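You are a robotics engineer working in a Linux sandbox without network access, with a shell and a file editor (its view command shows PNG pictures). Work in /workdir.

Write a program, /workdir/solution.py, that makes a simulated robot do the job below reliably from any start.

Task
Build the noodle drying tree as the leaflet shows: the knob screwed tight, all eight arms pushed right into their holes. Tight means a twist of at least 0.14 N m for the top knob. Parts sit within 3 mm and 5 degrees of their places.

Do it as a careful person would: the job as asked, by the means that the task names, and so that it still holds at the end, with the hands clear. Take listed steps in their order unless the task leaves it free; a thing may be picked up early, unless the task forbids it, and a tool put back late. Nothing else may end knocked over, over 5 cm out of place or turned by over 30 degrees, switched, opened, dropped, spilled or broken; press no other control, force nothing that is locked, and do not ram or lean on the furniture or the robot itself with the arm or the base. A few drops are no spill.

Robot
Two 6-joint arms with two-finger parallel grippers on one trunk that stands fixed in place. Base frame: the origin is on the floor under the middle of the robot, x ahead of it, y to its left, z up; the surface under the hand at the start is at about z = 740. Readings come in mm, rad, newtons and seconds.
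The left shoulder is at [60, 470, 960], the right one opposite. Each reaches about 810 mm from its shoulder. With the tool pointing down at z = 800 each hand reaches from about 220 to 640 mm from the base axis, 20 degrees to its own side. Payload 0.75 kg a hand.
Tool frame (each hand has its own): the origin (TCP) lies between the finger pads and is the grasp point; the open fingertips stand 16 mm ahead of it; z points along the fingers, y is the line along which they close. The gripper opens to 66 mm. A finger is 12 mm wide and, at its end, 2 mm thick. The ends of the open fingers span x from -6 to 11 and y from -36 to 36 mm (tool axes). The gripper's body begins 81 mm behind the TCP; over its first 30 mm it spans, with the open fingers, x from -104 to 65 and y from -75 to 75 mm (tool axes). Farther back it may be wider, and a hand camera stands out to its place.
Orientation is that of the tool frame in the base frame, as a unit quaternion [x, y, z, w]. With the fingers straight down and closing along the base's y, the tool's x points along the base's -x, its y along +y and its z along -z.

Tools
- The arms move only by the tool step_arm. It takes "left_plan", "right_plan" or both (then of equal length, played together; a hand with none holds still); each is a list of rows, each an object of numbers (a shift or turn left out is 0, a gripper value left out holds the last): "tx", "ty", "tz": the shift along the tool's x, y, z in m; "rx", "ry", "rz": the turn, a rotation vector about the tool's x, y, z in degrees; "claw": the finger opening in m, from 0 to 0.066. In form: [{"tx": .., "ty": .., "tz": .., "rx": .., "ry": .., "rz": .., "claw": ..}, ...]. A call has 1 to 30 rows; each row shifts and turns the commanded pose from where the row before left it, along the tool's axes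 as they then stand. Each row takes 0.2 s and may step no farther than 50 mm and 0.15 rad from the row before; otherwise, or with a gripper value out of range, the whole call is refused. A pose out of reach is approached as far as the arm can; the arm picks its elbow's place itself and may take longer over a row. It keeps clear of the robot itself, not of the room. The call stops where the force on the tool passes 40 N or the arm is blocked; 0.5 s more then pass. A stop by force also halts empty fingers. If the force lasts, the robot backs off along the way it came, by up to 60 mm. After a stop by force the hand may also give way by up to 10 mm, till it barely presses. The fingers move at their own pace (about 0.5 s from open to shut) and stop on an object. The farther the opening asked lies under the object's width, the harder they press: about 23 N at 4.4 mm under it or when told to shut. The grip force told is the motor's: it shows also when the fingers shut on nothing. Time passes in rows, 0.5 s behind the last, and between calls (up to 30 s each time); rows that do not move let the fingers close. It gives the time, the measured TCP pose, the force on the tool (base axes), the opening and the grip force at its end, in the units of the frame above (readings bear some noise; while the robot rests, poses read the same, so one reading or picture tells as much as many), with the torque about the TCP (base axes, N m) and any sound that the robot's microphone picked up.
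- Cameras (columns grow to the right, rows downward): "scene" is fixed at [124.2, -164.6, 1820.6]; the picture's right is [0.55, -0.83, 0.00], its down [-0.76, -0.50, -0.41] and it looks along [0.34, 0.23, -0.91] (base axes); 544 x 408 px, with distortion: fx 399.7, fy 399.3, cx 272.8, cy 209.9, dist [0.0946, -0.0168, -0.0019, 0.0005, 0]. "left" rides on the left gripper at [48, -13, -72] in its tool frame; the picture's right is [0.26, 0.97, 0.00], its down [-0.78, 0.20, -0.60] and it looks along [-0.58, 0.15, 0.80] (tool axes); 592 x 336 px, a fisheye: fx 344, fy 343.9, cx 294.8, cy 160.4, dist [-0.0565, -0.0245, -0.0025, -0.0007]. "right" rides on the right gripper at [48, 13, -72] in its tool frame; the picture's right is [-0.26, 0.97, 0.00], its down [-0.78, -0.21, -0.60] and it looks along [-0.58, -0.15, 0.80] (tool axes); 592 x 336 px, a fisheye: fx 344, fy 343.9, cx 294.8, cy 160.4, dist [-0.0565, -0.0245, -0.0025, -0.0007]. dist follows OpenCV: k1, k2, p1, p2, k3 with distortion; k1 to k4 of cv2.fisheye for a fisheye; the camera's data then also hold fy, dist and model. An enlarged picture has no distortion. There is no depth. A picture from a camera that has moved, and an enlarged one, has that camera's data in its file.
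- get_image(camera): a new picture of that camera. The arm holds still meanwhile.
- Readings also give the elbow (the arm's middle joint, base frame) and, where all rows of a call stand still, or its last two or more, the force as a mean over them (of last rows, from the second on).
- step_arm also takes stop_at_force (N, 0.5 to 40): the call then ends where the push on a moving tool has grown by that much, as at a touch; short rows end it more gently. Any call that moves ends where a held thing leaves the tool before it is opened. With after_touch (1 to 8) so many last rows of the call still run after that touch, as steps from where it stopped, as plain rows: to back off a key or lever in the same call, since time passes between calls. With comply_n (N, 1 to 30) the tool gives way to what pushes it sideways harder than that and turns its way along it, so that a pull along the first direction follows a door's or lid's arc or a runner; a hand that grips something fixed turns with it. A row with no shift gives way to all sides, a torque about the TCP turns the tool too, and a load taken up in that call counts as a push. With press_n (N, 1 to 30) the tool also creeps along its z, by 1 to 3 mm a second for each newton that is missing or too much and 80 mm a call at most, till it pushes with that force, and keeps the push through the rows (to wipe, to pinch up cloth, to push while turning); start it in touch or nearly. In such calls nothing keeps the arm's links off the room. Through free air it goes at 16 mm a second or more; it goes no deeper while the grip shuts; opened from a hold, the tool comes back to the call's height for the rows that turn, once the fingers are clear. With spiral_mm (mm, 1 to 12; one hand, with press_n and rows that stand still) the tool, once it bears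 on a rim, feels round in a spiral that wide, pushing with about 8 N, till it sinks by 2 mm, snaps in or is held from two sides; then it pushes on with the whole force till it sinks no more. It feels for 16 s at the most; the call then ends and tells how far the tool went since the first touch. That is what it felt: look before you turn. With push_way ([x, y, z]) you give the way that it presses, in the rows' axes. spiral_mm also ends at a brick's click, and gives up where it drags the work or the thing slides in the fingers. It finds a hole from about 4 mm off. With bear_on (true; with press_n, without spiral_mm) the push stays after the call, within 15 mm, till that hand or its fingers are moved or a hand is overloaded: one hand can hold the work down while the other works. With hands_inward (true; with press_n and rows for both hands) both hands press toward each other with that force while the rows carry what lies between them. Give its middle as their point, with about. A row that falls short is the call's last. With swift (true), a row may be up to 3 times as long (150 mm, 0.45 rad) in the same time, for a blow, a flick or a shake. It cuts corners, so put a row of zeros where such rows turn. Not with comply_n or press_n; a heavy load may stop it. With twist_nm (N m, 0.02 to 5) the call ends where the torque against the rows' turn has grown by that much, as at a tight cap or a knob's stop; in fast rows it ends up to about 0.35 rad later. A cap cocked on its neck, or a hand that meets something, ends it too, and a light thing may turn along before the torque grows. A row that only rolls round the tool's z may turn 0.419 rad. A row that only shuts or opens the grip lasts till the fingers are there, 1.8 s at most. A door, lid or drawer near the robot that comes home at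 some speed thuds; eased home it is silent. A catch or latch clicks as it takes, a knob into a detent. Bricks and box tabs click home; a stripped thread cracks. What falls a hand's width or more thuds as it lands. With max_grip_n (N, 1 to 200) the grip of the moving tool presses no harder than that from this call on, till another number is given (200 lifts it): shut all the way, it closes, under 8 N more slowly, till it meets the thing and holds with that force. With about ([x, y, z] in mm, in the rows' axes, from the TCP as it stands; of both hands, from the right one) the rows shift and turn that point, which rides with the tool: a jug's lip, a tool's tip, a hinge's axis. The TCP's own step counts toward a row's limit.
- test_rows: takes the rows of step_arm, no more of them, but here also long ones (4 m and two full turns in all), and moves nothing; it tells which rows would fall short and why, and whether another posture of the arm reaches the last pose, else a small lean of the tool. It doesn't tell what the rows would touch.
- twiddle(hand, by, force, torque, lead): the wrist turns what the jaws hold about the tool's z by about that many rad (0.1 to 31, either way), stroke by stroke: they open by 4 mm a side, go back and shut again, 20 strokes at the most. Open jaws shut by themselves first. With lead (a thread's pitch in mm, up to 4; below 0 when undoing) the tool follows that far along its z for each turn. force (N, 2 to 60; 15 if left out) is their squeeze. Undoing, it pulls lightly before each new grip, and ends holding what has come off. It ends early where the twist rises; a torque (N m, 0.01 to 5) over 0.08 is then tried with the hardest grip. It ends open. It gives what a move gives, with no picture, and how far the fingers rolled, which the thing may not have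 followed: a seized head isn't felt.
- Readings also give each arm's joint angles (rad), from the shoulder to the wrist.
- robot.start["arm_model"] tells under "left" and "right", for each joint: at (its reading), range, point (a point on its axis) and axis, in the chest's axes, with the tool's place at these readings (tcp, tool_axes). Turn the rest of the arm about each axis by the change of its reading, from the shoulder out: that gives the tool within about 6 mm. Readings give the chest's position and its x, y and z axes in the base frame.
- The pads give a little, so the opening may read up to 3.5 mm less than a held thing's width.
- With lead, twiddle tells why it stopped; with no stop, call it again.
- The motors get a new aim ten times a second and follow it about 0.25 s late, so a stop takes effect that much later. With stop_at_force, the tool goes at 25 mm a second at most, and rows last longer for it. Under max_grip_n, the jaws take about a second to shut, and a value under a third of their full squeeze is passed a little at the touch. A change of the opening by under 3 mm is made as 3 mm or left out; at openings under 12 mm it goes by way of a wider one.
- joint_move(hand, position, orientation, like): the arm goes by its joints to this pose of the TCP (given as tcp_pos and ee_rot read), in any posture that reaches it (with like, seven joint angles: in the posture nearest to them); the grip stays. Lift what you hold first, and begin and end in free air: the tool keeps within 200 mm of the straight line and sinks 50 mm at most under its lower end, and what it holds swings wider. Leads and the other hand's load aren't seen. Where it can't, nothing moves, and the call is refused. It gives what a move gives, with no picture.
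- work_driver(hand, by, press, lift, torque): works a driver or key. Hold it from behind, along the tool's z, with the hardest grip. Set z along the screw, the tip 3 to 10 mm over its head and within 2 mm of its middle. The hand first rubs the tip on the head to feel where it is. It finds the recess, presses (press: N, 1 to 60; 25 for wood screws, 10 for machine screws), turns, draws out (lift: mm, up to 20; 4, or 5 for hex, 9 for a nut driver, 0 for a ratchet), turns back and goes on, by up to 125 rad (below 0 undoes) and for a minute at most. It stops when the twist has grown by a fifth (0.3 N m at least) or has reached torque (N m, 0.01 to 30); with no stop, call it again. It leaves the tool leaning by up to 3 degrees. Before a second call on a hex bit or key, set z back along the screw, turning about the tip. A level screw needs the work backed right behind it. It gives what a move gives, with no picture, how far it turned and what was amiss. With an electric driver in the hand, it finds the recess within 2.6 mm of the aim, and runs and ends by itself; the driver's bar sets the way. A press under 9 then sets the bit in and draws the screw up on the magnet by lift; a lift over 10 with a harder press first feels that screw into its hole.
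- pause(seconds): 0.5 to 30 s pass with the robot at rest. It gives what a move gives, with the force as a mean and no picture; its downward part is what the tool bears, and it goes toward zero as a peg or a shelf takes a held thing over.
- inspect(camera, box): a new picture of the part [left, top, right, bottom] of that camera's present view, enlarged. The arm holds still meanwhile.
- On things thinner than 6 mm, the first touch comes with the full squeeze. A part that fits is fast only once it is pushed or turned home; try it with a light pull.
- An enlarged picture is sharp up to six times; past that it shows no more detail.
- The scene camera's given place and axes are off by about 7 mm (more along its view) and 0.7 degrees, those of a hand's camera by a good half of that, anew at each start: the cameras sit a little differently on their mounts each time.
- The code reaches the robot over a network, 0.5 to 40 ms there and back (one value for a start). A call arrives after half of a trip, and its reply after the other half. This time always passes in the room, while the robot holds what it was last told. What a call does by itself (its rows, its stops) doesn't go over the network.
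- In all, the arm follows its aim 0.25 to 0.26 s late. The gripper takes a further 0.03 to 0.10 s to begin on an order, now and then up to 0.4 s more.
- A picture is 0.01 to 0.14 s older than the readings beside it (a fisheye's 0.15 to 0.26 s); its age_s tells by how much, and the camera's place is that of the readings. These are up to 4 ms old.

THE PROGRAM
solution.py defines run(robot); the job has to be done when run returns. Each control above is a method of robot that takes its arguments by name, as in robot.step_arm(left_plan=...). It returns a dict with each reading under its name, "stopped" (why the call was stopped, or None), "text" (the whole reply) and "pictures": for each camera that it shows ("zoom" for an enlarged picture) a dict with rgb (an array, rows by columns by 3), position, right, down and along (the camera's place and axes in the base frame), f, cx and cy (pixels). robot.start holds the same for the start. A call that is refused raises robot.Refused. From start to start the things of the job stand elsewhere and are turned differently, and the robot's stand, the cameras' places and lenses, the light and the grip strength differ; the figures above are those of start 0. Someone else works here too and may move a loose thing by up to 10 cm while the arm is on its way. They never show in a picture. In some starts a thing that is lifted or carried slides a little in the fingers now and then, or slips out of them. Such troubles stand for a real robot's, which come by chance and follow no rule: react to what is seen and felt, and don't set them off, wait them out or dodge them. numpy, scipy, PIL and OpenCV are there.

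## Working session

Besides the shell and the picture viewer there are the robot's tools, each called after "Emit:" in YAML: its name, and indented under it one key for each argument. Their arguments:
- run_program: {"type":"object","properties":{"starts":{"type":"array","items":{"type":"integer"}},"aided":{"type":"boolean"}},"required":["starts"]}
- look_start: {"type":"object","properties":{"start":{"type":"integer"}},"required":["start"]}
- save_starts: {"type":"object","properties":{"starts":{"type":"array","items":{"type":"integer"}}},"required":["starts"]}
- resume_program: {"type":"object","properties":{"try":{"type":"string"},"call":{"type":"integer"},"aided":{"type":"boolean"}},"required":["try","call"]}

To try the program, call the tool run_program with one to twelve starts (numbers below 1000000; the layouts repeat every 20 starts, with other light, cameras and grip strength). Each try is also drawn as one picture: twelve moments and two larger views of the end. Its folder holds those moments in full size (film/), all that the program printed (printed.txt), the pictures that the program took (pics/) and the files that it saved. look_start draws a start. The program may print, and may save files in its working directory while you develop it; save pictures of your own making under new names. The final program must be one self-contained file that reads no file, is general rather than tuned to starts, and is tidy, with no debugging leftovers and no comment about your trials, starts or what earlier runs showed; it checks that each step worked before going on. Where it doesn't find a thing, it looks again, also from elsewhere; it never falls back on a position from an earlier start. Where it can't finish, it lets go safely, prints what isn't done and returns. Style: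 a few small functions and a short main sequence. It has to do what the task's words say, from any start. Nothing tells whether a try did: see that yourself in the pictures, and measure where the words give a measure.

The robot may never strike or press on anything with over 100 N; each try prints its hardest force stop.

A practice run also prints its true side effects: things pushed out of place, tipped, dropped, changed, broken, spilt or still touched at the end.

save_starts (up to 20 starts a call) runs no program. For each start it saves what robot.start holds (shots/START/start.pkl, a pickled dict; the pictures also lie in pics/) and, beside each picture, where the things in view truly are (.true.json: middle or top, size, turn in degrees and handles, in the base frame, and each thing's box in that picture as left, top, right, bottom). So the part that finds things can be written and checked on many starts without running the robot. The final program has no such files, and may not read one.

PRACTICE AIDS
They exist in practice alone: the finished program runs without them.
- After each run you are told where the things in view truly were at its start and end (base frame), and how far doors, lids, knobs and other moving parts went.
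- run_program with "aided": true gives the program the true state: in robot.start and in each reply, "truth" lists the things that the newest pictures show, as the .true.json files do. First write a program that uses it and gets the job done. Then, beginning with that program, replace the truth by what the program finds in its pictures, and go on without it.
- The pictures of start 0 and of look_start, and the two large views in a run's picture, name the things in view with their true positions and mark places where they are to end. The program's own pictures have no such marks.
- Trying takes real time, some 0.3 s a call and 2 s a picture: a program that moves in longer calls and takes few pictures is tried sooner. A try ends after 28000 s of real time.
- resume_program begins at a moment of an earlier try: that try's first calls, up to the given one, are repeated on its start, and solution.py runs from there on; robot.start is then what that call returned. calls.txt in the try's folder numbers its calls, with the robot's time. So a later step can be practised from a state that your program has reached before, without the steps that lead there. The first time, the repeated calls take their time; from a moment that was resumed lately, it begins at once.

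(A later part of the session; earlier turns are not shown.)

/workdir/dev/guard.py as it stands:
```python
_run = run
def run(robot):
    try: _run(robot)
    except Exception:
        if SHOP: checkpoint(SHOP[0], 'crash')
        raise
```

```bash
cd /workdir; ls; ls src dev; wc -l src/*; cat dev/build.sh; cat src/10_geometry.py src/20_parts.py
```

```text
dev
pics
runs
shots
solution.py
src
start0
dev:
a0.py
build.sh
cal1.py
cal2.py
design.py
e1.py
e2.py
e3.py
e4.py
guard.py
hooks.py
lib.py
lib0.py
mont.py
t1.py
t2.py
t3.py
t4.py
v0.py
x1.py
x10.py
x11.py
x12.py
x13.py
x14.py
x2.py
x3.py
x4.py
x5.py
x6.py
x7.py
x7lib.py
x8.py
x9.py
xlib.py
y1.py

src:
10_geometry.py
20_parts.py
30_vision.py
40_arm.py
50_workshop.py
55_survey.py
60_handle.py
  219 src/10_geometry.py
   85 src/20_parts.py
  202 src/30_vision.py
  186 src/40_arm.py
  168 src/50_workshop.py
   49 src/55_survey.py
  115 src/60_handle.py
 1024 total
#!/bin/bash
# no argument: the final program; else with hooks and an experiment file
cd /workdir
if [ -z "$1" ]; then cat src/*.py > solution.py; else cat src/*.py dev/hooks.py "$@" dev/guard.py > solution.py; fi
python3 -m py_compile solution.py && rm -rf __pycache__ && wc -l solution.py
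"""Builds the noodle drying tree with two arms.

The parts are found by fitting their outlines to the edges in the pictures. The arms
are calibrated on the same outlines. One hand then places each part while the other
hand's camera watches. Units: mm, rad and N, unless a name says degrees.
"""
import itertools
from functools import cached_property

import cv2
import numpy as np
from scipy.spatial import ConvexHull
from scipy.spatial.transform import Rotation

TABLE = 740.0
UP = np.array([0.0, 0.0, 1.0])
DEG = np.pi / 180


class Trouble(Exception):
    """A step did not work out."""


# ---------------------------------------------------------------- poses

def turn(v):
    return cv2.Rodrigues(np.asarray(v, float))[0]


def turn_of(R):
    return Rotation.from_matrix(R).as_rotvec()


def yawed(angle):
    return turn([0, 0, angle])


def pose(p=(0, 0, 0), R=None):
    T = np.eye(4)
    T[:3, 3] = p
    if R is not None:
        T[:3, :3] = R
    return T


def twist(x):
    return pose(x[:3], turn(x[3:6]))


def nudged(T, x):
    """T shifted by x[:3] and turned about its origin by x[3:], in base axes."""
    return pose(T[:3, 3] + x[:3], turn(x[3:6]) @ T[:3, :3])


def slid(T, x):
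    """T shifted by x[:2] in the level and turned about the vertical by x[2]."""
    return nudged(T, [x[0], x[1], 0, 0, 0, x[2]])


def lifted(T, height):
    return pose(height * UP) @ T


def gap_to(A, B):
    return np.r_[B[:3, 3] - A[:3, 3], turn_of(B[:3, :3] @ A[:3, :3].T)]


def inv(T):
    return pose(-T[:3, :3].T @ T[:3, 3], T[:3, :3].T)


def apply(T, points):
    return np.asarray(points, float) @ T[:3, :3].T + T[:3, 3]


def norm(v):
    return np.linalg.norm(v, axis=-1)


def unit(v):
    return v / np.linalg.norm(v, axis=-1, keepdims=True)


def bearing(v):
    return np.arctan2(v[1], v[0])


def wrap(angle, period=2 * np.pi):
    return (angle + period / 2) % period - period / 2


def pointing(azimuth, lean):
    """Tool axes with level jaws: fingers down, then raised by lean toward azimuth."""
    return yawed(azimuth) @ turn([0, np.pi - lean, 0])


def aligning(a, b):
    """The least turn that takes direction a to direction b."""
    axis = np.cross(a, b)
    return turn(axis / (norm(axis) + 1e-12) * np.arctan2(norm(axis), a @ b))


# ---------------------------------------------------------------- shapes

class Solid:
    """A convex body, as bounding planes and as points on its surface."""

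    def __init__(self, corners):
        self.corners = np.array(corners, float)
        self.hull = ConvexHull(self.corners)
        self.planes = np.unique(self.hull.equations.round(4), axis=0)
        self.middle = self.corners.mean(0)
        self.radius = norm(self.corners - self.middle).max()

    def skin(self, step):
        points = []
        for a, b, c in self.corners[self.hull.simplices]:
            n = int(max(norm(a - b), norm(b - c), norm(c - a)) / step) + 1
            points += [a + (b - a) * i / n + (c - a) * j / n for i in range(n + 1) for j in range(n + 1 - i)]
        points = np.vstack([self.corners, points])
        return points[np.unique(np.round(points / step), axis=0, return_index=True)[1]]

    def heights(self, points):
        return points @ self.planes[:, :3].T + self.planes[:, 3]

    def hides(self, eye, points):
        a, b = self.heights(points) + 0.1, self.heights(eye) + 0.1
        cut = a / (a - b + 1e-12)
        enters = np.where(a > 0, np.where(b > 0, 2, cut), 0).max(1)
        return enters < np.where((a <= 0) & (b > 0), cut, 1).min(1)


class Shape:
    """Straight edges, rings and round walls that show in pictures, and solids that hide them."""

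    def __init__(self, lines=(), rings=(), walls=(), solids=()):
        self.lines, self.rings, self.walls, self.solids = list(lines), list(rings), list(walls), list(solids)

    def __add__(self, other):
        return Shape(self.lines + other.lines, self.rings + other.rings,
                     self.walls + other.walls, self.solids + other.solids)

    def bulk(self):
        return Shape(solids=self.solids)

    @cached_property
    def corners(self):
        return np.vstack([solid.corners for solid in self.solids])

    @cached_property
    def skin(self):
        return np.vstack([solid.skin(max(5.0, solid.radius / 12)) for solid in self.solids])

    def outline(self, eye, step):
        """Points on the edges as seen from eye, and the edges' directions there."""
        lines, limbs = list(self.lines), []
        for z0, r0, z1, r1 in self.walls:
            cosine = (r0 - (r0 - r1) / (z1 - z0) * (eye[2] - z0)) / (norm(eye[:2]) + 1e-9)
            limb = np.arccos(np.clip(cosine, -1, 1))
            if limbs and limbs[-1][0] == (z0, r0) and abs(limb - limbs[-1][1]) > 0.01:
                arc = np.linspace(limbs[-1][1], limb, int(abs(limb - limbs[-1][1]) * 8) + 2)
                spans = [[(a, z0, r0), (b, z0, r0)] for a, b in zip(arc, arc[1:])]
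            else:
                spans = []
            spans += [[(limb, z0, r0), (limb, z1, r1)]] * int(abs(cosine) < 1)
            lines += [[yawed(bearing(eye) + side * a) @ [r, 0, z] for a, z, r in span] for span in spans for side in (1, -1)]
            limbs.append(((z1, r1), limb))
        points, ways = [np.zeros((0, 3))], [np.zeros((0, 3))]
        for a, b in np.reshape(np.array(lines, float), (-1, 2, 3)):
            n = int(np.clip(norm(b - a) / step, 1, 250))
            points.append(a + (b - a) * (np.arange(n)[:, None] + 0.5) / n)
            ways.append(np.tile(unit(b - a), (n, 1)))
        for T, r in self.rings:
            a = np.linspace(0, 2 * np.pi, int(np.clip(2 * np.pi * r / step, 10, 250)), endpoint=False)
            points.append(apply(T, np.c_[r * np.cos(a), r * np.sin(a), 0 * a]))
            ways.append(np.c_[-np.sin(a), np.cos(a), 0 * a] @ T[:3, :3].T)
        return np.vstack(points), np.vstack(ways)

    def distance(self, points):
        """How near the points come to the solids; below zero inside, never overrated."""
        least = 40.0
        for solid in self.solids:
            away = points - solid.middle
            near = points[np.einsum('ij,ij->i', away, away) < (solid.radius + max(least, 0)) ** 2]
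            if len(near):
                least = min(least, solid.heights(near).max(1).min())
        return least


def box(xs, ys, zs):
    return Shape(solids=[Solid(list(itertools.product(xs, ys, zs)))])


def frame(width, depth, z):
    corners = np.array([[1, 1, 1], [-1, 1, 1], [-1, -1, 1], [1, -1, 1]]) * [width / 2, depth / 2, z]
    return Shape([(corners[i - 1], corners[i]) for i in range(4)])


def block(width, depth, z0, z1):
    low, high = frame(width, depth, z0), frame(width, depth, z1)
    uprights = Shape([(a[0], b[0]) for a, b in zip(low.lines, high.lines)])
    return low + high + uprights + box((-width / 2, width / 2), (-depth / 2, depth / 2), (z0, z1))


def rings(*levels):
    return Shape(rings=[(pose([0, 0, z]), r) for z, r in levels])


def turned(*profile):
    """A round body from its (z, radius) profile, without rims."""
    a = np.linspace(0, 2 * np.pi, 32, endpoint=False)
    corners = np.vstack([np.c_[r * np.cos(a), r * np.sin(a), z + 0 * a] for z, r in profile])
    return Shape(walls=[p + q for p, q in zip(profile, profile[1:])], solids=[Solid(corners)])


def drum(height, radius):
    profile = (-height / 2, radius), (height / 2, radius)
    return turned(*profile) + rings(*profile)


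# ---------------------------------------------------------------- the parts and the hand

def hole_pose(angle):
    """A side hole's mouth in its hub's frame, z pointing out."""
    return pose(R=yawed(angle)) @ pose([30, 0, 0], turn([0, np.pi / 2, 0]))


def hub(first_hole):
    holes = [(hole_pose(first_hole + k * np.pi / 2) @ pose([0, 0, z]), r) for k in range(4) for z, r in [(-0.05, 5.7)]]
    return drum(24, 30) + frame(14.4, 14.4, 12) + frame(14.4, 14.4, -12) + Shape(rings=holes)


def sleeve(height):
    return drum(height, 16) + rings((height / 2, 11), (-height / 2, 11))


FIRST_HOLE = {'dark hub': 0.0, 'red hub': np.pi / 4}
KNOB_PROFILE = (-14.5, 9.0), (-4.0, 14.7), (7.0, 14.7), (14.5, 8.0)
SHAPES = {
    'parts board': block(260, 290, -4, 4),
    'dowel board': block(200, 290, -4, 4),
    'base': block(150, 150, -8, 16) + block(146, 146, -16, -8).bulk() + frame(15.8, 15.8, 16),
    'post': block(14, 14, -114.5, 98.5) + turned((98.5, 2.8), (114, 2.8)),
    'long sleeve': sleeve(100),
    'dark hub': hub(FIRST_HOLE['dark hub']),
    'short sleeve': sleeve(40),
    'red hub': hub(FIRST_HOLE['red hub']),
    'washer': drum(9, 19) + rings((4.5, 3.9), (-4.5, 3.9)),
    'knob': turned(*KNOB_PROFILE) + rings(KNOB_PROFILE[0], KNOB_PROFILE[-1], (-14.5, 3.3)),
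    'dowel': turned((-70, 3.2), (-67.7, 4.5), (67.7, 4.5), (70, 3.2)) + rings((-70, 3.2), (70, 3.2)),
}
# The post's two cradles and the dowels' two rails stand on their boards.
SHAPES['parts board'] += box((-70, -60), (103, 127), (4, 18)) + box((60, 70), (103, 127), (4, 18))
SHAPES['dowel board'] += box((-47, -39), (-135, 135), (4, 17)) + box((39, 47), (-135, 135), (4, 17))


def finger(side):
    """One finger, y counted from its pad."""
    levels = (16, -1, 10, 2), (-36, -24, 29, 22), (-50, -32, 33, 25), (-58, -28, 28, 25), (-75, -23, 23, 25)
    return Shape(solids=[Solid([(x, side * y, z) for z, x0, x1, thick in levels for x in (x0, x1) for y in (0, thick)])])


def finger_edges(side):
    edges = [(-1, 0, 16), (-20, 5.3, -38)], [(-1, 0, 16), (10, 0, 16)], [(10, 2, 16), (16.1, 15.9, -15.7)]
    return Shape([np.array(edge) * [1, side, 1] for edge in edges])


FINGERS = {side: finger(side) for side in (1, -1)}
FINGER_EDGES = {side: finger_edges(side) for side in (1, -1)}
PALM = {side: box((-27, 27), (-76, 76), (-106, -73)) + box((-38, 30), (-32, 32), (-230, -100))
        + box((-104, -42), (-24, 24), (-135, -86)) + box((42, 66), lens_housing, (-88, -66))
        for side, lens_housing in (('left', (-27, -3)), ('right', (3, 27)))}
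FOREARM_SHAPE = box((-320, 25), (-35, 35), (-30, 30))


class Thing:
    """A part or board. T is its pose in the base frame, z along its axis; it rides on its carrier."""

    def __init__(self, kind, T):
        self.kind, self.shape, self.carrier, self.place = kind, SHAPES[kind], None, T

    @property
    def T(self):
        return self.carrier.T @ self.place if self.carrier else self.place

    @T.setter
    def T(self, T):
        self.place = inv(self.carrier.T) @ T if self.carrier else T

    @property
    def at(self):
        return self.T[:3, 3]

    @property
    def axis(self):
        return self.T[:3, 2]

    def ride_on(self, carrier):
        T = self.T
        self.carrier = carrier
        self.T = T

    def rides_on(self, carrier):
        return self.carrier is carrier or (isinstance(self.carrier, Thing) and self.carrier.rides_on(carrier))
```

```bash
cd /workdir; cat src/30_vision.py
```

```text
# ---------------------------------------------------------------- pictures

LAB_WEIGHTS = np.float32([1, 1.5, 1.5])


class Lens:
    def __init__(self, picture):
        self.size = np.array(picture['rgb'].shape[1::-1])
        self.f = np.array([picture['f'], picture.get('fy', picture['f'])])
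        self.c = np.array([picture['cx'], picture['cy']])
        self.model, self.dist = picture.get('model'), picture.get('dist')
        axes = np.column_stack([picture['right'], picture['down'], picture['along']])
        self.told = pose(picture['position'], Rotation.from_matrix(axes).as_matrix())

    def pixels(self, points):
        """Where points given in the camera's frame show."""
        x = points[..., :2] / np.maximum(points[..., 2:], 1e-3)
        r2, k = np.sum(x * x, -1, keepdims=True) + 1e-12, self.dist
        if self.model == 'fisheye':
            t = np.minimum(np.arctan(np.sqrt(r2)), 1.25)
            x = x * t * np.polyval([k[3], k[2], k[1], k[0], 1], t * t) / np.sqrt(r2)
        elif self.model == 'radial':
            r2, p = np.minimum(r2, 2.0), np.array([k[3], k[2]])
            x = x * (np.polyval([k[4], k[1], k[0], 1], r2) + 2 * (x @ p)[..., None]) + r2 * p
        return x * self.f + self.c

    def rays(self, pixels):
        x = (np.asarray(pixels, float) - self.c) / self.f
        for _ in range(25):
            points = np.concatenate([x, np.ones_like(x[..., :1])], -1)
            x = x + (pixels - self.pixels(points)) / self.f
        return unit(points)

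    def shows(self, pixels, margin=3):
        return np.all((pixels > margin) & (pixels < self.size - 1 - margin), -1)

    def window(self, points):
        """The box to enlarge for a look at points given in the camera's frame."""
        pixels = self.pixels(points)
        low, high = pixels.min(0), pixels.max(0)
        half = max((high - low).max() / 2, self.size[0] / 12)
        middle = np.clip((low + high) / 2, 12, self.size - 12)
        return [int(v) for v in np.r_[np.maximum(middle - half, 0), np.minimum(middle + half, self.size)]]


class View(Lens):
    """A picture; T is the best guess of its camera's pose, screens are the robot's parts in it."""

    def __init__(self, picture, T=None, screens=()):
        super().__init__(picture)
        self.picture, self.screens = picture, list(screens)
        self.T = self.told if T is None else T

    @cached_property
    def lab(self):
        lab = cv2.cvtColor(self.picture['rgb'].astype(np.float32) / 255, cv2.COLOR_RGB2Lab)
        return cv2.GaussianBlur(lab * LAB_WEIGHTS, (0, 0), 0.8)

    def shrunk(self, factor):
        if factor < 1.2:
            return self
        size = np.round(self.size / factor).astype(int)
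        f, c = self.f * size / self.size, (self.c + 0.5) * size / self.size - 0.5
        rgb = cv2.resize(self.picture['rgb'], size, interpolation=cv2.INTER_AREA)
        return View(dict(self.picture, rgb=rgb, f=f[0], fy=f[1], cx=c[0], cy=c[1]), self.T, self.screens)

    def on_level(self, pixels, z):
        way = self.rays(pixels) @ self.T[:3, :3].T
        return self.T[:3, 3] + way * (z - self.T[2, 3]) / way[..., 2:]

    def pixels_of(self, points):
        return self.pixels(apply(inv(self.T), points))

    def colours(self, pixels):
        return cv2.remap(self.lab, np.float32(pixels).reshape(1, -1, 2), None, cv2.INTER_LINEAR,
                         borderMode=cv2.BORDER_REPLICATE)[0]

    def clear(self):
        """1 where no screen blocks the view, else 0."""
        clear = np.pad(np.ones(self.size[::-1] - 4, np.float32), 2)
        for shape, M in self.screens:
            for solid in shape.solids:
                points = apply(M, solid.corners)
                points = (points[:, None, None] + (points[:, None] - points[:, None, None]) * [[0], [0.25], [0.5]]).reshape(-1, 3)
                pixels = self.pixels(points[points[:, 2] > 15])
                if len(pixels):
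                    cv2.fillConvexPoly(clear, cv2.convexHull(np.int32(pixels)), 0)
        return clear

    def outline(self, shape, M, others=(), step=4.0):
        """The visible edge points of a shape at M (camera frame), their pixels and normals."""
        eye = inv(M)[:3, 3]
        points, ways = shape.outline(eye, step * max(norm(eye), 70) / self.f[0])
        seen = apply(M, points)
        keep = (seen[:, 2] > 15) & self.shows(self.pixels(seen))
        for other, N in [(shape, M), *others, *(self.screens if shape.solids else ())]:
            if other.solids and keep.any():
                N = inv(N)
                for solid in other.solids:
                    keep[keep] = ~solid.hides(N[:3, 3], apply(N, seen[keep]))
        pixels = self.pixels(seen[keep])
        along = unit(self.pixels(seen[keep] + 0.1 * ways[keep] @ M[:3, :3].T) - pixels + 1e-9)
        return points[keep], pixels, along[:, ::-1] * [1, -1]

    def edges_near(self, pixels, normals, reach):
        """The four strongest edges across each outline point: their offsets and how sure they are."""
        steps = np.arange(-np.ceil(reach) - 2, np.ceil(reach) + 3)
        line = pixels[:, None] + normals[:, None] * steps[:, None]
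        along = normals[:, None, ::-1] * [1, -1]
        profile = sum(cv2.remap(self.lab, np.float32(line + side * along), None, cv2.INTER_LINEAR,
                                borderMode=cv2.BORDER_REPLICATE) for side in (-1.5, 0, 1.5)) / 3
        slope = norm(profile[:, 2:] - profile[:, :-2]) / 2
        a, b, c = slope[:, :-2], slope[:, 1:-1], slope[:, 2:]
        peaks = np.where((b >= a) & (b > c), b, 0)
        offsets = steps[2:-2] + np.clip(0.5 * (a - c) / np.minimum(a - 2 * b + c, -1e-6), -0.5, 0.5)
        best = np.argsort(-peaks, 1)[:, :4]
        peaks = np.take_along_axis(peaks, best, 1)
        sure = peaks ** 2 / (peaks ** 2 + 1.2 ** 2) * np.sqrt(peaks / (peaks[:, :1] + 1e-6))
        return np.take_along_axis(offsets, best, 1), sure


class Plan:
    """Views laid flat on the level z and averaged: the colours, and the edges by their direction."""

    def __init__(self, views, low, high, z, grain):
        x, y = np.meshgrid(np.arange(low[0], high[0], grain), np.arange(low[1], high[1], grain))
        self.grain, self.points = grain, np.stack([x, y, z + 0 * x], -1)
        self.colours, self.edges, self.cover = 0, 0, 0
        for view in views:
            view = view.shrunk(grain * view.f[0] / norm(self.points.mean((0, 1)) - view.T[:3, 3]))
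            seen = apply(inv(view.T), self.points)
            pixels = np.float32(view.pixels(seen))
            lab = cv2.remap(view.lab, pixels, None, cv2.INTER_LINEAR)
            clear = cv2.erode(cv2.remap(view.clear(), pixels, None, cv2.INTER_NEAREST), None) * (seen[..., 2] > 0.5 * norm(seen))
            weight = np.float32(clear * (view.T[2, 3] - z) ** 2 / norm(seen) ** 3 * 400)
            gx, gy = (cv2.Sobel(lab, cv2.CV_32F, *d) / 8 for d in ((1, 0), (0, 1)))
            xx, xy, yy = ((a * b).sum(2) for a, b in ((gx, gx), (gx, gy), (gy, gy)))
            sure, angle = weight * (xx + yy) / (xx + yy + 6), 0.5 * np.arctan2(2 * xy, xx - yy)
            self.edges += np.array([sure * np.cos(angle - np.float32(k * np.pi / 12)) ** 12 for k in range(12)])
            self.colours += lab * weight[..., None]
            self.cover += weight
        self.colours /= self.cover[..., None] + 1e-6
        self.edges = np.array([cv2.GaussianBlur(edges / (self.cover + 0.1), (0, 0), 0.8) for edges in self.edges])

    def redness(self):
        rgb = cv2.cvtColor(self.colours / LAB_WEIGHTS, cv2.COLOR_Lab2RGB) + 0.02
        return np.log(rgb[..., 0] / rgb[..., 1])

    def reddening(self):
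        """For 24 directions: how surely the colour grows redder that way."""
        gx, gy = (cv2.Sobel(self.redness(), cv2.CV_32F, *d) / 8 for d in ((1, 0), (0, 1)))
        scale = cv2.erode(np.float32(self.cover > 0.05), None) / np.sqrt(gx ** 2 + gy ** 2 + 0.03 ** 2)
        return np.array([scale * (gx * np.cos(a) + gy * np.sin(a)) for a in np.arange(24) * np.pi / 12])

    def scores(self, edges, points, ways):
        """For each place, how well the edges bear out an outline that is set down there."""
        steps = np.round(points[:, :2] / self.grain).astype(int)
        kinds = np.round(bearing(ways.T) / np.pi * 12 + 6).astype(int) % len(edges)
        rim, (rows, columns) = np.abs(steps).max(), self.cover.shape
        edges = np.pad(edges, [(0, 0), (rim, rim), (rim, rim)])
        return sum(edges[k, v:v + rows, u:u + columns] for k, (u, v) in zip(kinds, steps + rim)) / len(points)


def fit(pairs, model, spread, reaches, x=None):
    """Fit parameters x, each known beforehand to its spread, so that outlines lie on edges.

    pairs holds (view, shape), and model(x) gives each shape's pose in its view's frame.
    Returns x and, for each pair, the share of its outline that found an edge and the outline's length.
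    """
    spread = np.asarray(spread, float)
    x = np.zeros(len(spread)) if x is None else np.array(x, float)
    found, count = np.zeros(len(pairs)), np.zeros(len(pairs))
    for reach in reaches:
        poses, seen = model(x), []
        for i, (view, shape) in enumerate(pairs):
            others = [(s, N) for k, ((v, s), N) in enumerate(zip(pairs, poses)) if v is view and k != i and shape.solids]
            points, pixels, normals = view.outline(shape, poses[i], others)
            if len(points):
                seen.append((i, points, pixels, normals, *view.edges_near(pixels, normals, reach)))
        if not seen:
            break
        offsets, sure = (np.vstack([s[k] for s in seen]) for k in (4, 5))
        slopes = []
        for step in np.diag(spread) * 1e-4:
            moved = model(x + step)
            slopes.append(np.concatenate([
                np.zeros(len(points)) if np.array_equal(moved[i], poses[i])
                else np.sum((pairs[i][0].pixels(apply(moved[i], points)) - pixels) * normals, 1) * 1e4
                for i, points, pixels, normals, _, _ in seen]))
        J, start = np.transpose(slopes), x
        for width in reach * np.array([0.6, 0.5, 0.4, 0.35, 0.3, 0.3]):
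            miss = offsets - (J @ ((x - start) / spread))[:, None]
            likely = sure * np.exp(-0.5 * (miss / width) ** 2)
            weight = likely / (likely.sum(1, keepdims=True) + 0.15) / (2 * width ** 2)
            x = x + spread * np.linalg.solve((J.T * weight.sum(1)) @ J + np.eye(len(x)),
                                             J.T @ (weight * miss).sum(1) - x / spread)
        owner = np.concatenate([np.full(len(s[1]), s[0]) for s in seen])
        count = np.bincount(owner, minlength=len(pairs))
        found = np.bincount(owner, likely.max(1), len(pairs)) / np.maximum(count, 1)
    return x, found, count
```

```bash
cd /workdir; cat src/40_arm.py
```

```text
# ---------------------------------------------------------------- the arms

UPPER_ARM, FOREARM, HAND, ELBOW_BEND = 305.8, 300.0, 199.7, 0.1963
TOOL_AXES = turn([0, np.pi / 2, 0])
# How far a joint's command has to lead it against friction, for a falling and a rising angle.
LEAD = np.array([[-0.18, -1.6, -0.6, -0.2, -0.25, -0.18], [0.15, 0.1, 0.2, 0.2, 0.15, 0.18]]) * DEG
LEAST_MOVE = np.array([0.04, 0.04, 0.05, 0.15, 0.1, 0.2]) * DEG
ROW_KEYS = 'tx', 'ty', 'tz', 'rx', 'ry', 'rz'
OPEN = 66.0


def strain(q):
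    """How awkward a posture is: near full stretch, near a straight wrist, or twisted."""
    return 0.15 / max(q[2] - 0.2, 0.01) + 0.15 / max(abs(q[4]) - 0.12, 0.01) + 0.15 * (q[3] ** 2 + 0.5 * q[5] ** 2)


class Arm:
    """One arm. Its joint angles q are the readings put right by the calibrated offsets."""

    def __init__(self, robot, side, readings):
        self.robot, self.side, self.readings = robot, side, readings
        self.sign = 1 if side == 'left' else -1
        self.mirror = np.array([self.sign, 1, 1, self.sign, 1, self.sign])
        model = readings['arm_model'][side]
        self.used = [j for j, (low, high) in enumerate(model['range']) if high > low]
        self.limits = np.array(model['range'])[self.used].T
        self.shoulder = np.round(np.add(readings['chest position'], model['point'][1]))
        self.offset = np.zeros(6)
        self.picture = readings['pictures'][side]
        self.camera = self.told_camera = inv(self.told) @ Lens(self.picture).told
        self.forget_aim()

    def forget_aim(self):
        """After a stop, the robot goes on from where the arm stands."""
        self.lead, self.command = LEAD.copy(), self.angles(self.told)

    def reading(self, name):
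        return np.array(self.readings[f'{self.side}_{name}'])

    def angles(self, told):
        """The motors' angles, refined by a told tool pose. The right arm's are mirrored."""
        read = self.reading('joint angles')[self.used] * self.mirror
        fine = min(self.postures(told), key=lambda q: norm(q - read), default=read)
        return fine if norm(fine - read) < 0.1 else read

    @property
    def told(self):
        return pose(self.reading('tcp_pos'), Rotation.from_quat(self.reading('ee_rot')).as_matrix())

    @property
    def q(self):
        return self.angles(self.told) + self.offset

    @property
    def T(self):
        return self.forward(self.q)

    @property
    def gap(self):
        return float(self.reading('finger_gap'))

    def forearm(self, q):
        """The forearm's pose at the wrist, x along it."""
        waist, upper = yawed(-q[0]), q[1] + ELBOW_BEND
        axes = waist @ turn([0, q[1] + q[2] - np.pi / 2, 0])
        return pose(self.shoulder + UPPER_ARM * waist @ [np.sin(upper), 0, np.cos(upper)] + FOREARM * axes[:, 0], axes)

    def forward(self, q):
        wrist = turn([-q[3], 0, 0]) @ turn([0, q[4], 0]) @ turn([-q[5], 0, 0])
        return self.forearm(q) @ pose(HAND * wrist[:, 0], wrist @ TOOL_AXES)

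    def postures(self, T):
        """The two postures that put the tool at T, or none."""
        w = T[:3, 3] - HAND * T[:3, 2] - self.shoulder
        span = norm(w)
        if not 120 < span < UPPER_ARM + FOREARM - 3:
            return []
        at_shoulder = np.arccos((UPPER_ARM ** 2 + span ** 2 - FOREARM ** 2) / (2 * UPPER_ARM * span))
        at_elbow = np.arccos((UPPER_ARM ** 2 + FOREARM ** 2 - span ** 2) / (2 * UPPER_ARM * FOREARM))
        q = [-bearing(w), np.arccos(w[2] / span) - at_shoulder - ELBOW_BEND, np.pi - at_elbow + ELBOW_BEND]
        M = self.forearm(q)[:3, :3].T @ T[:3, :3] @ TOOL_AXES.T
        return [np.array(q + [-np.arctan2(s * M[1, 0], -s * M[2, 0]), s * np.arccos(np.clip(M[0, 0], -1, 1)),
                              -np.arctan2(s * M[0, 1], s * M[0, 2])]) for s in (1, -1)]

    def solve(self, T, near=None):
        """The posture for T within the joints' ranges: the easiest one, or that nearest to near."""
        low, high = self.limits + self.offset + [[0.06], [-0.06]]
        return min((q for q in self.postures(T) if np.all((q > low) & (q < high))),
                   key=lambda q: strain(q) if near is None else norm(q - near), default=None)

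    def viewing(self, point, azimuth, dip, distance, roll):
        """The posture in which the camera looks at a point, in that azimuth and that steeply down."""
        along = yawed(azimuth) @ [np.cos(dip), 0, -np.sin(dip)]
        R = turn(roll * along) @ pointing(azimuth, np.pi / 2 - dip) @ aligning(self.camera[:3, 2], UP)
        return self.solve(pose(point - distance * along - R @ self.camera[:3, 3], R))

    def straight(self, q, T, step):
        """The postures on a straight line from posture q to the tool pose T, or None."""
        start, path = self.forward(q), [q]
        gap = gap_to(start, T)
        count = int(max(norm(gap[:3]), 300 * norm(gap[3:])) / step) + 1
        for k in range(1, count + 1):
            path.append(self.solve(nudged(start, gap * k / count), path[-1]))
            if path[-1] is None or abs(path[-1][4]) < 0.1 or np.abs(path[-1] - path[-2]).max() > 0.25 + step / 60:
                return None
        return path[1:]

    def body(self, q, gap):
        """The arm's shapes and their poses."""
        T = self.forward(q)
        fingers = [(FINGERS[side], T @ pose([0, side * gap / 2, 0])) for side in (1, -1)]
        return fingers + [(PALM[self.side], T), (FOREARM_SHAPE, self.forearm(q))]

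    def call(self, name, **options):
        reply = getattr(self.robot, name)(**options)
        self.readings.update(reply)
        return reply

    def rows_to(self, command):
        before, self.command = self.command, command
        for count in itertools.count(1):
            poses = [self.forward(before + (command - before) * k / count) for k in range(count + 1)]
            steps = [inv(A) @ B for A, B in zip(poses, poses[1:])]
            steps = np.array([np.r_[D[:3, 3] / 1000, turn_of(D[:3, :3]) / DEG] for D in steps])
            if norm(steps[:, :3]).max() < 0.049 and norm(steps[:, 3:]).max() < 8.4:
                return [dict(zip(ROW_KEYS, map(float, step))) for step in steps]

    def play(self, rows, **options):
        for k in range(0, len(rows), 30):
            reply = self.call('step_arm', **{f'{self.side}_plan': rows[k:k + 30]}, **options)
            if reply['stopped'] or 'out of reach' in reply['text']:
                self.forget_aim()
                raise Trouble(f"the {self.side} arm fell short: {reply['stopped'] or 'out of reach'}")

    def swing(self, q):
        """Go by the joints, which also gets past a straight wrist."""
        command, like = q - self.offset + self.lead.mean(0), np.zeros(7)
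        T, like[self.used] = self.forward(command), command * self.mirror
        try:
            reply = self.call('joint_move', hand=self.side, position=T[:3, 3].tolist(), like=like.tolist(),
                              orientation=Rotation.from_matrix(T[:3, :3]).as_quat().tolist())
        except self.robot.Refused as refusal:
            raise Trouble(f'the {self.side} arm cannot swing: {refusal}')
        self.command = command
        if reply['stopped']:
            self.forget_aim()
            raise Trouble(f"the {self.side} arm fell short: {reply['stopped']}")

    def follow(self, path, free=True):
        """Run through postures, leading each joint by its friction. In free air, learn that lead."""
        rows, start, joints = [], self.q, np.arange(6)
        moving = np.abs(np.array(path) - start).max(0) > LEAST_MOVE
        for before, q in zip([start, *path], path):
            rising = (q > before).astype(int)
            lead = np.where(moving, self.lead[rising, joints], self.lead.mean(0))
            for aim in [q] if rows else [before, q]:
                rows += self.rows_to(aim - self.offset + lead)
        self.play(rows + [{}])
        if free:
            short = moving * np.clip(path[-1] - self.q, -0.008, 0.008)
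            if norm(path[-1] - start) > 0.3:
                self.lead += short
            else:
                self.lead[rising, joints] += short
            self.lead = np.clip(self.lead, LEAD - 1.5 * DEG, LEAD + 1.5 * DEG)

    def glide(self, T, step=12.0, free=True):
        path = self.straight(self.q, T, step)
        if path is None:
            raise Trouble(f'out of reach for the {self.side} arm')
        self.follow(path, free)

    def settle(self, T, within=0.7, tries=5):
        for _ in range(tries):
            miss = gap_to(self.T, T)
            if max(norm(miss[:3]), 60 * norm(miss[3:])) < within:
                break
            self.glide(T)

    def relax(self):
        """Aim between the leads, where friction holds the arm still."""
        self.play(self.rows_to(self.q - self.offset + self.lead.mean(0)))

    def set_gap(self, gap, force=200):
        self.play([{'claw': float(np.clip(gap, 0, OPEN)) / 1000}, {}], max_grip_n=force)
```

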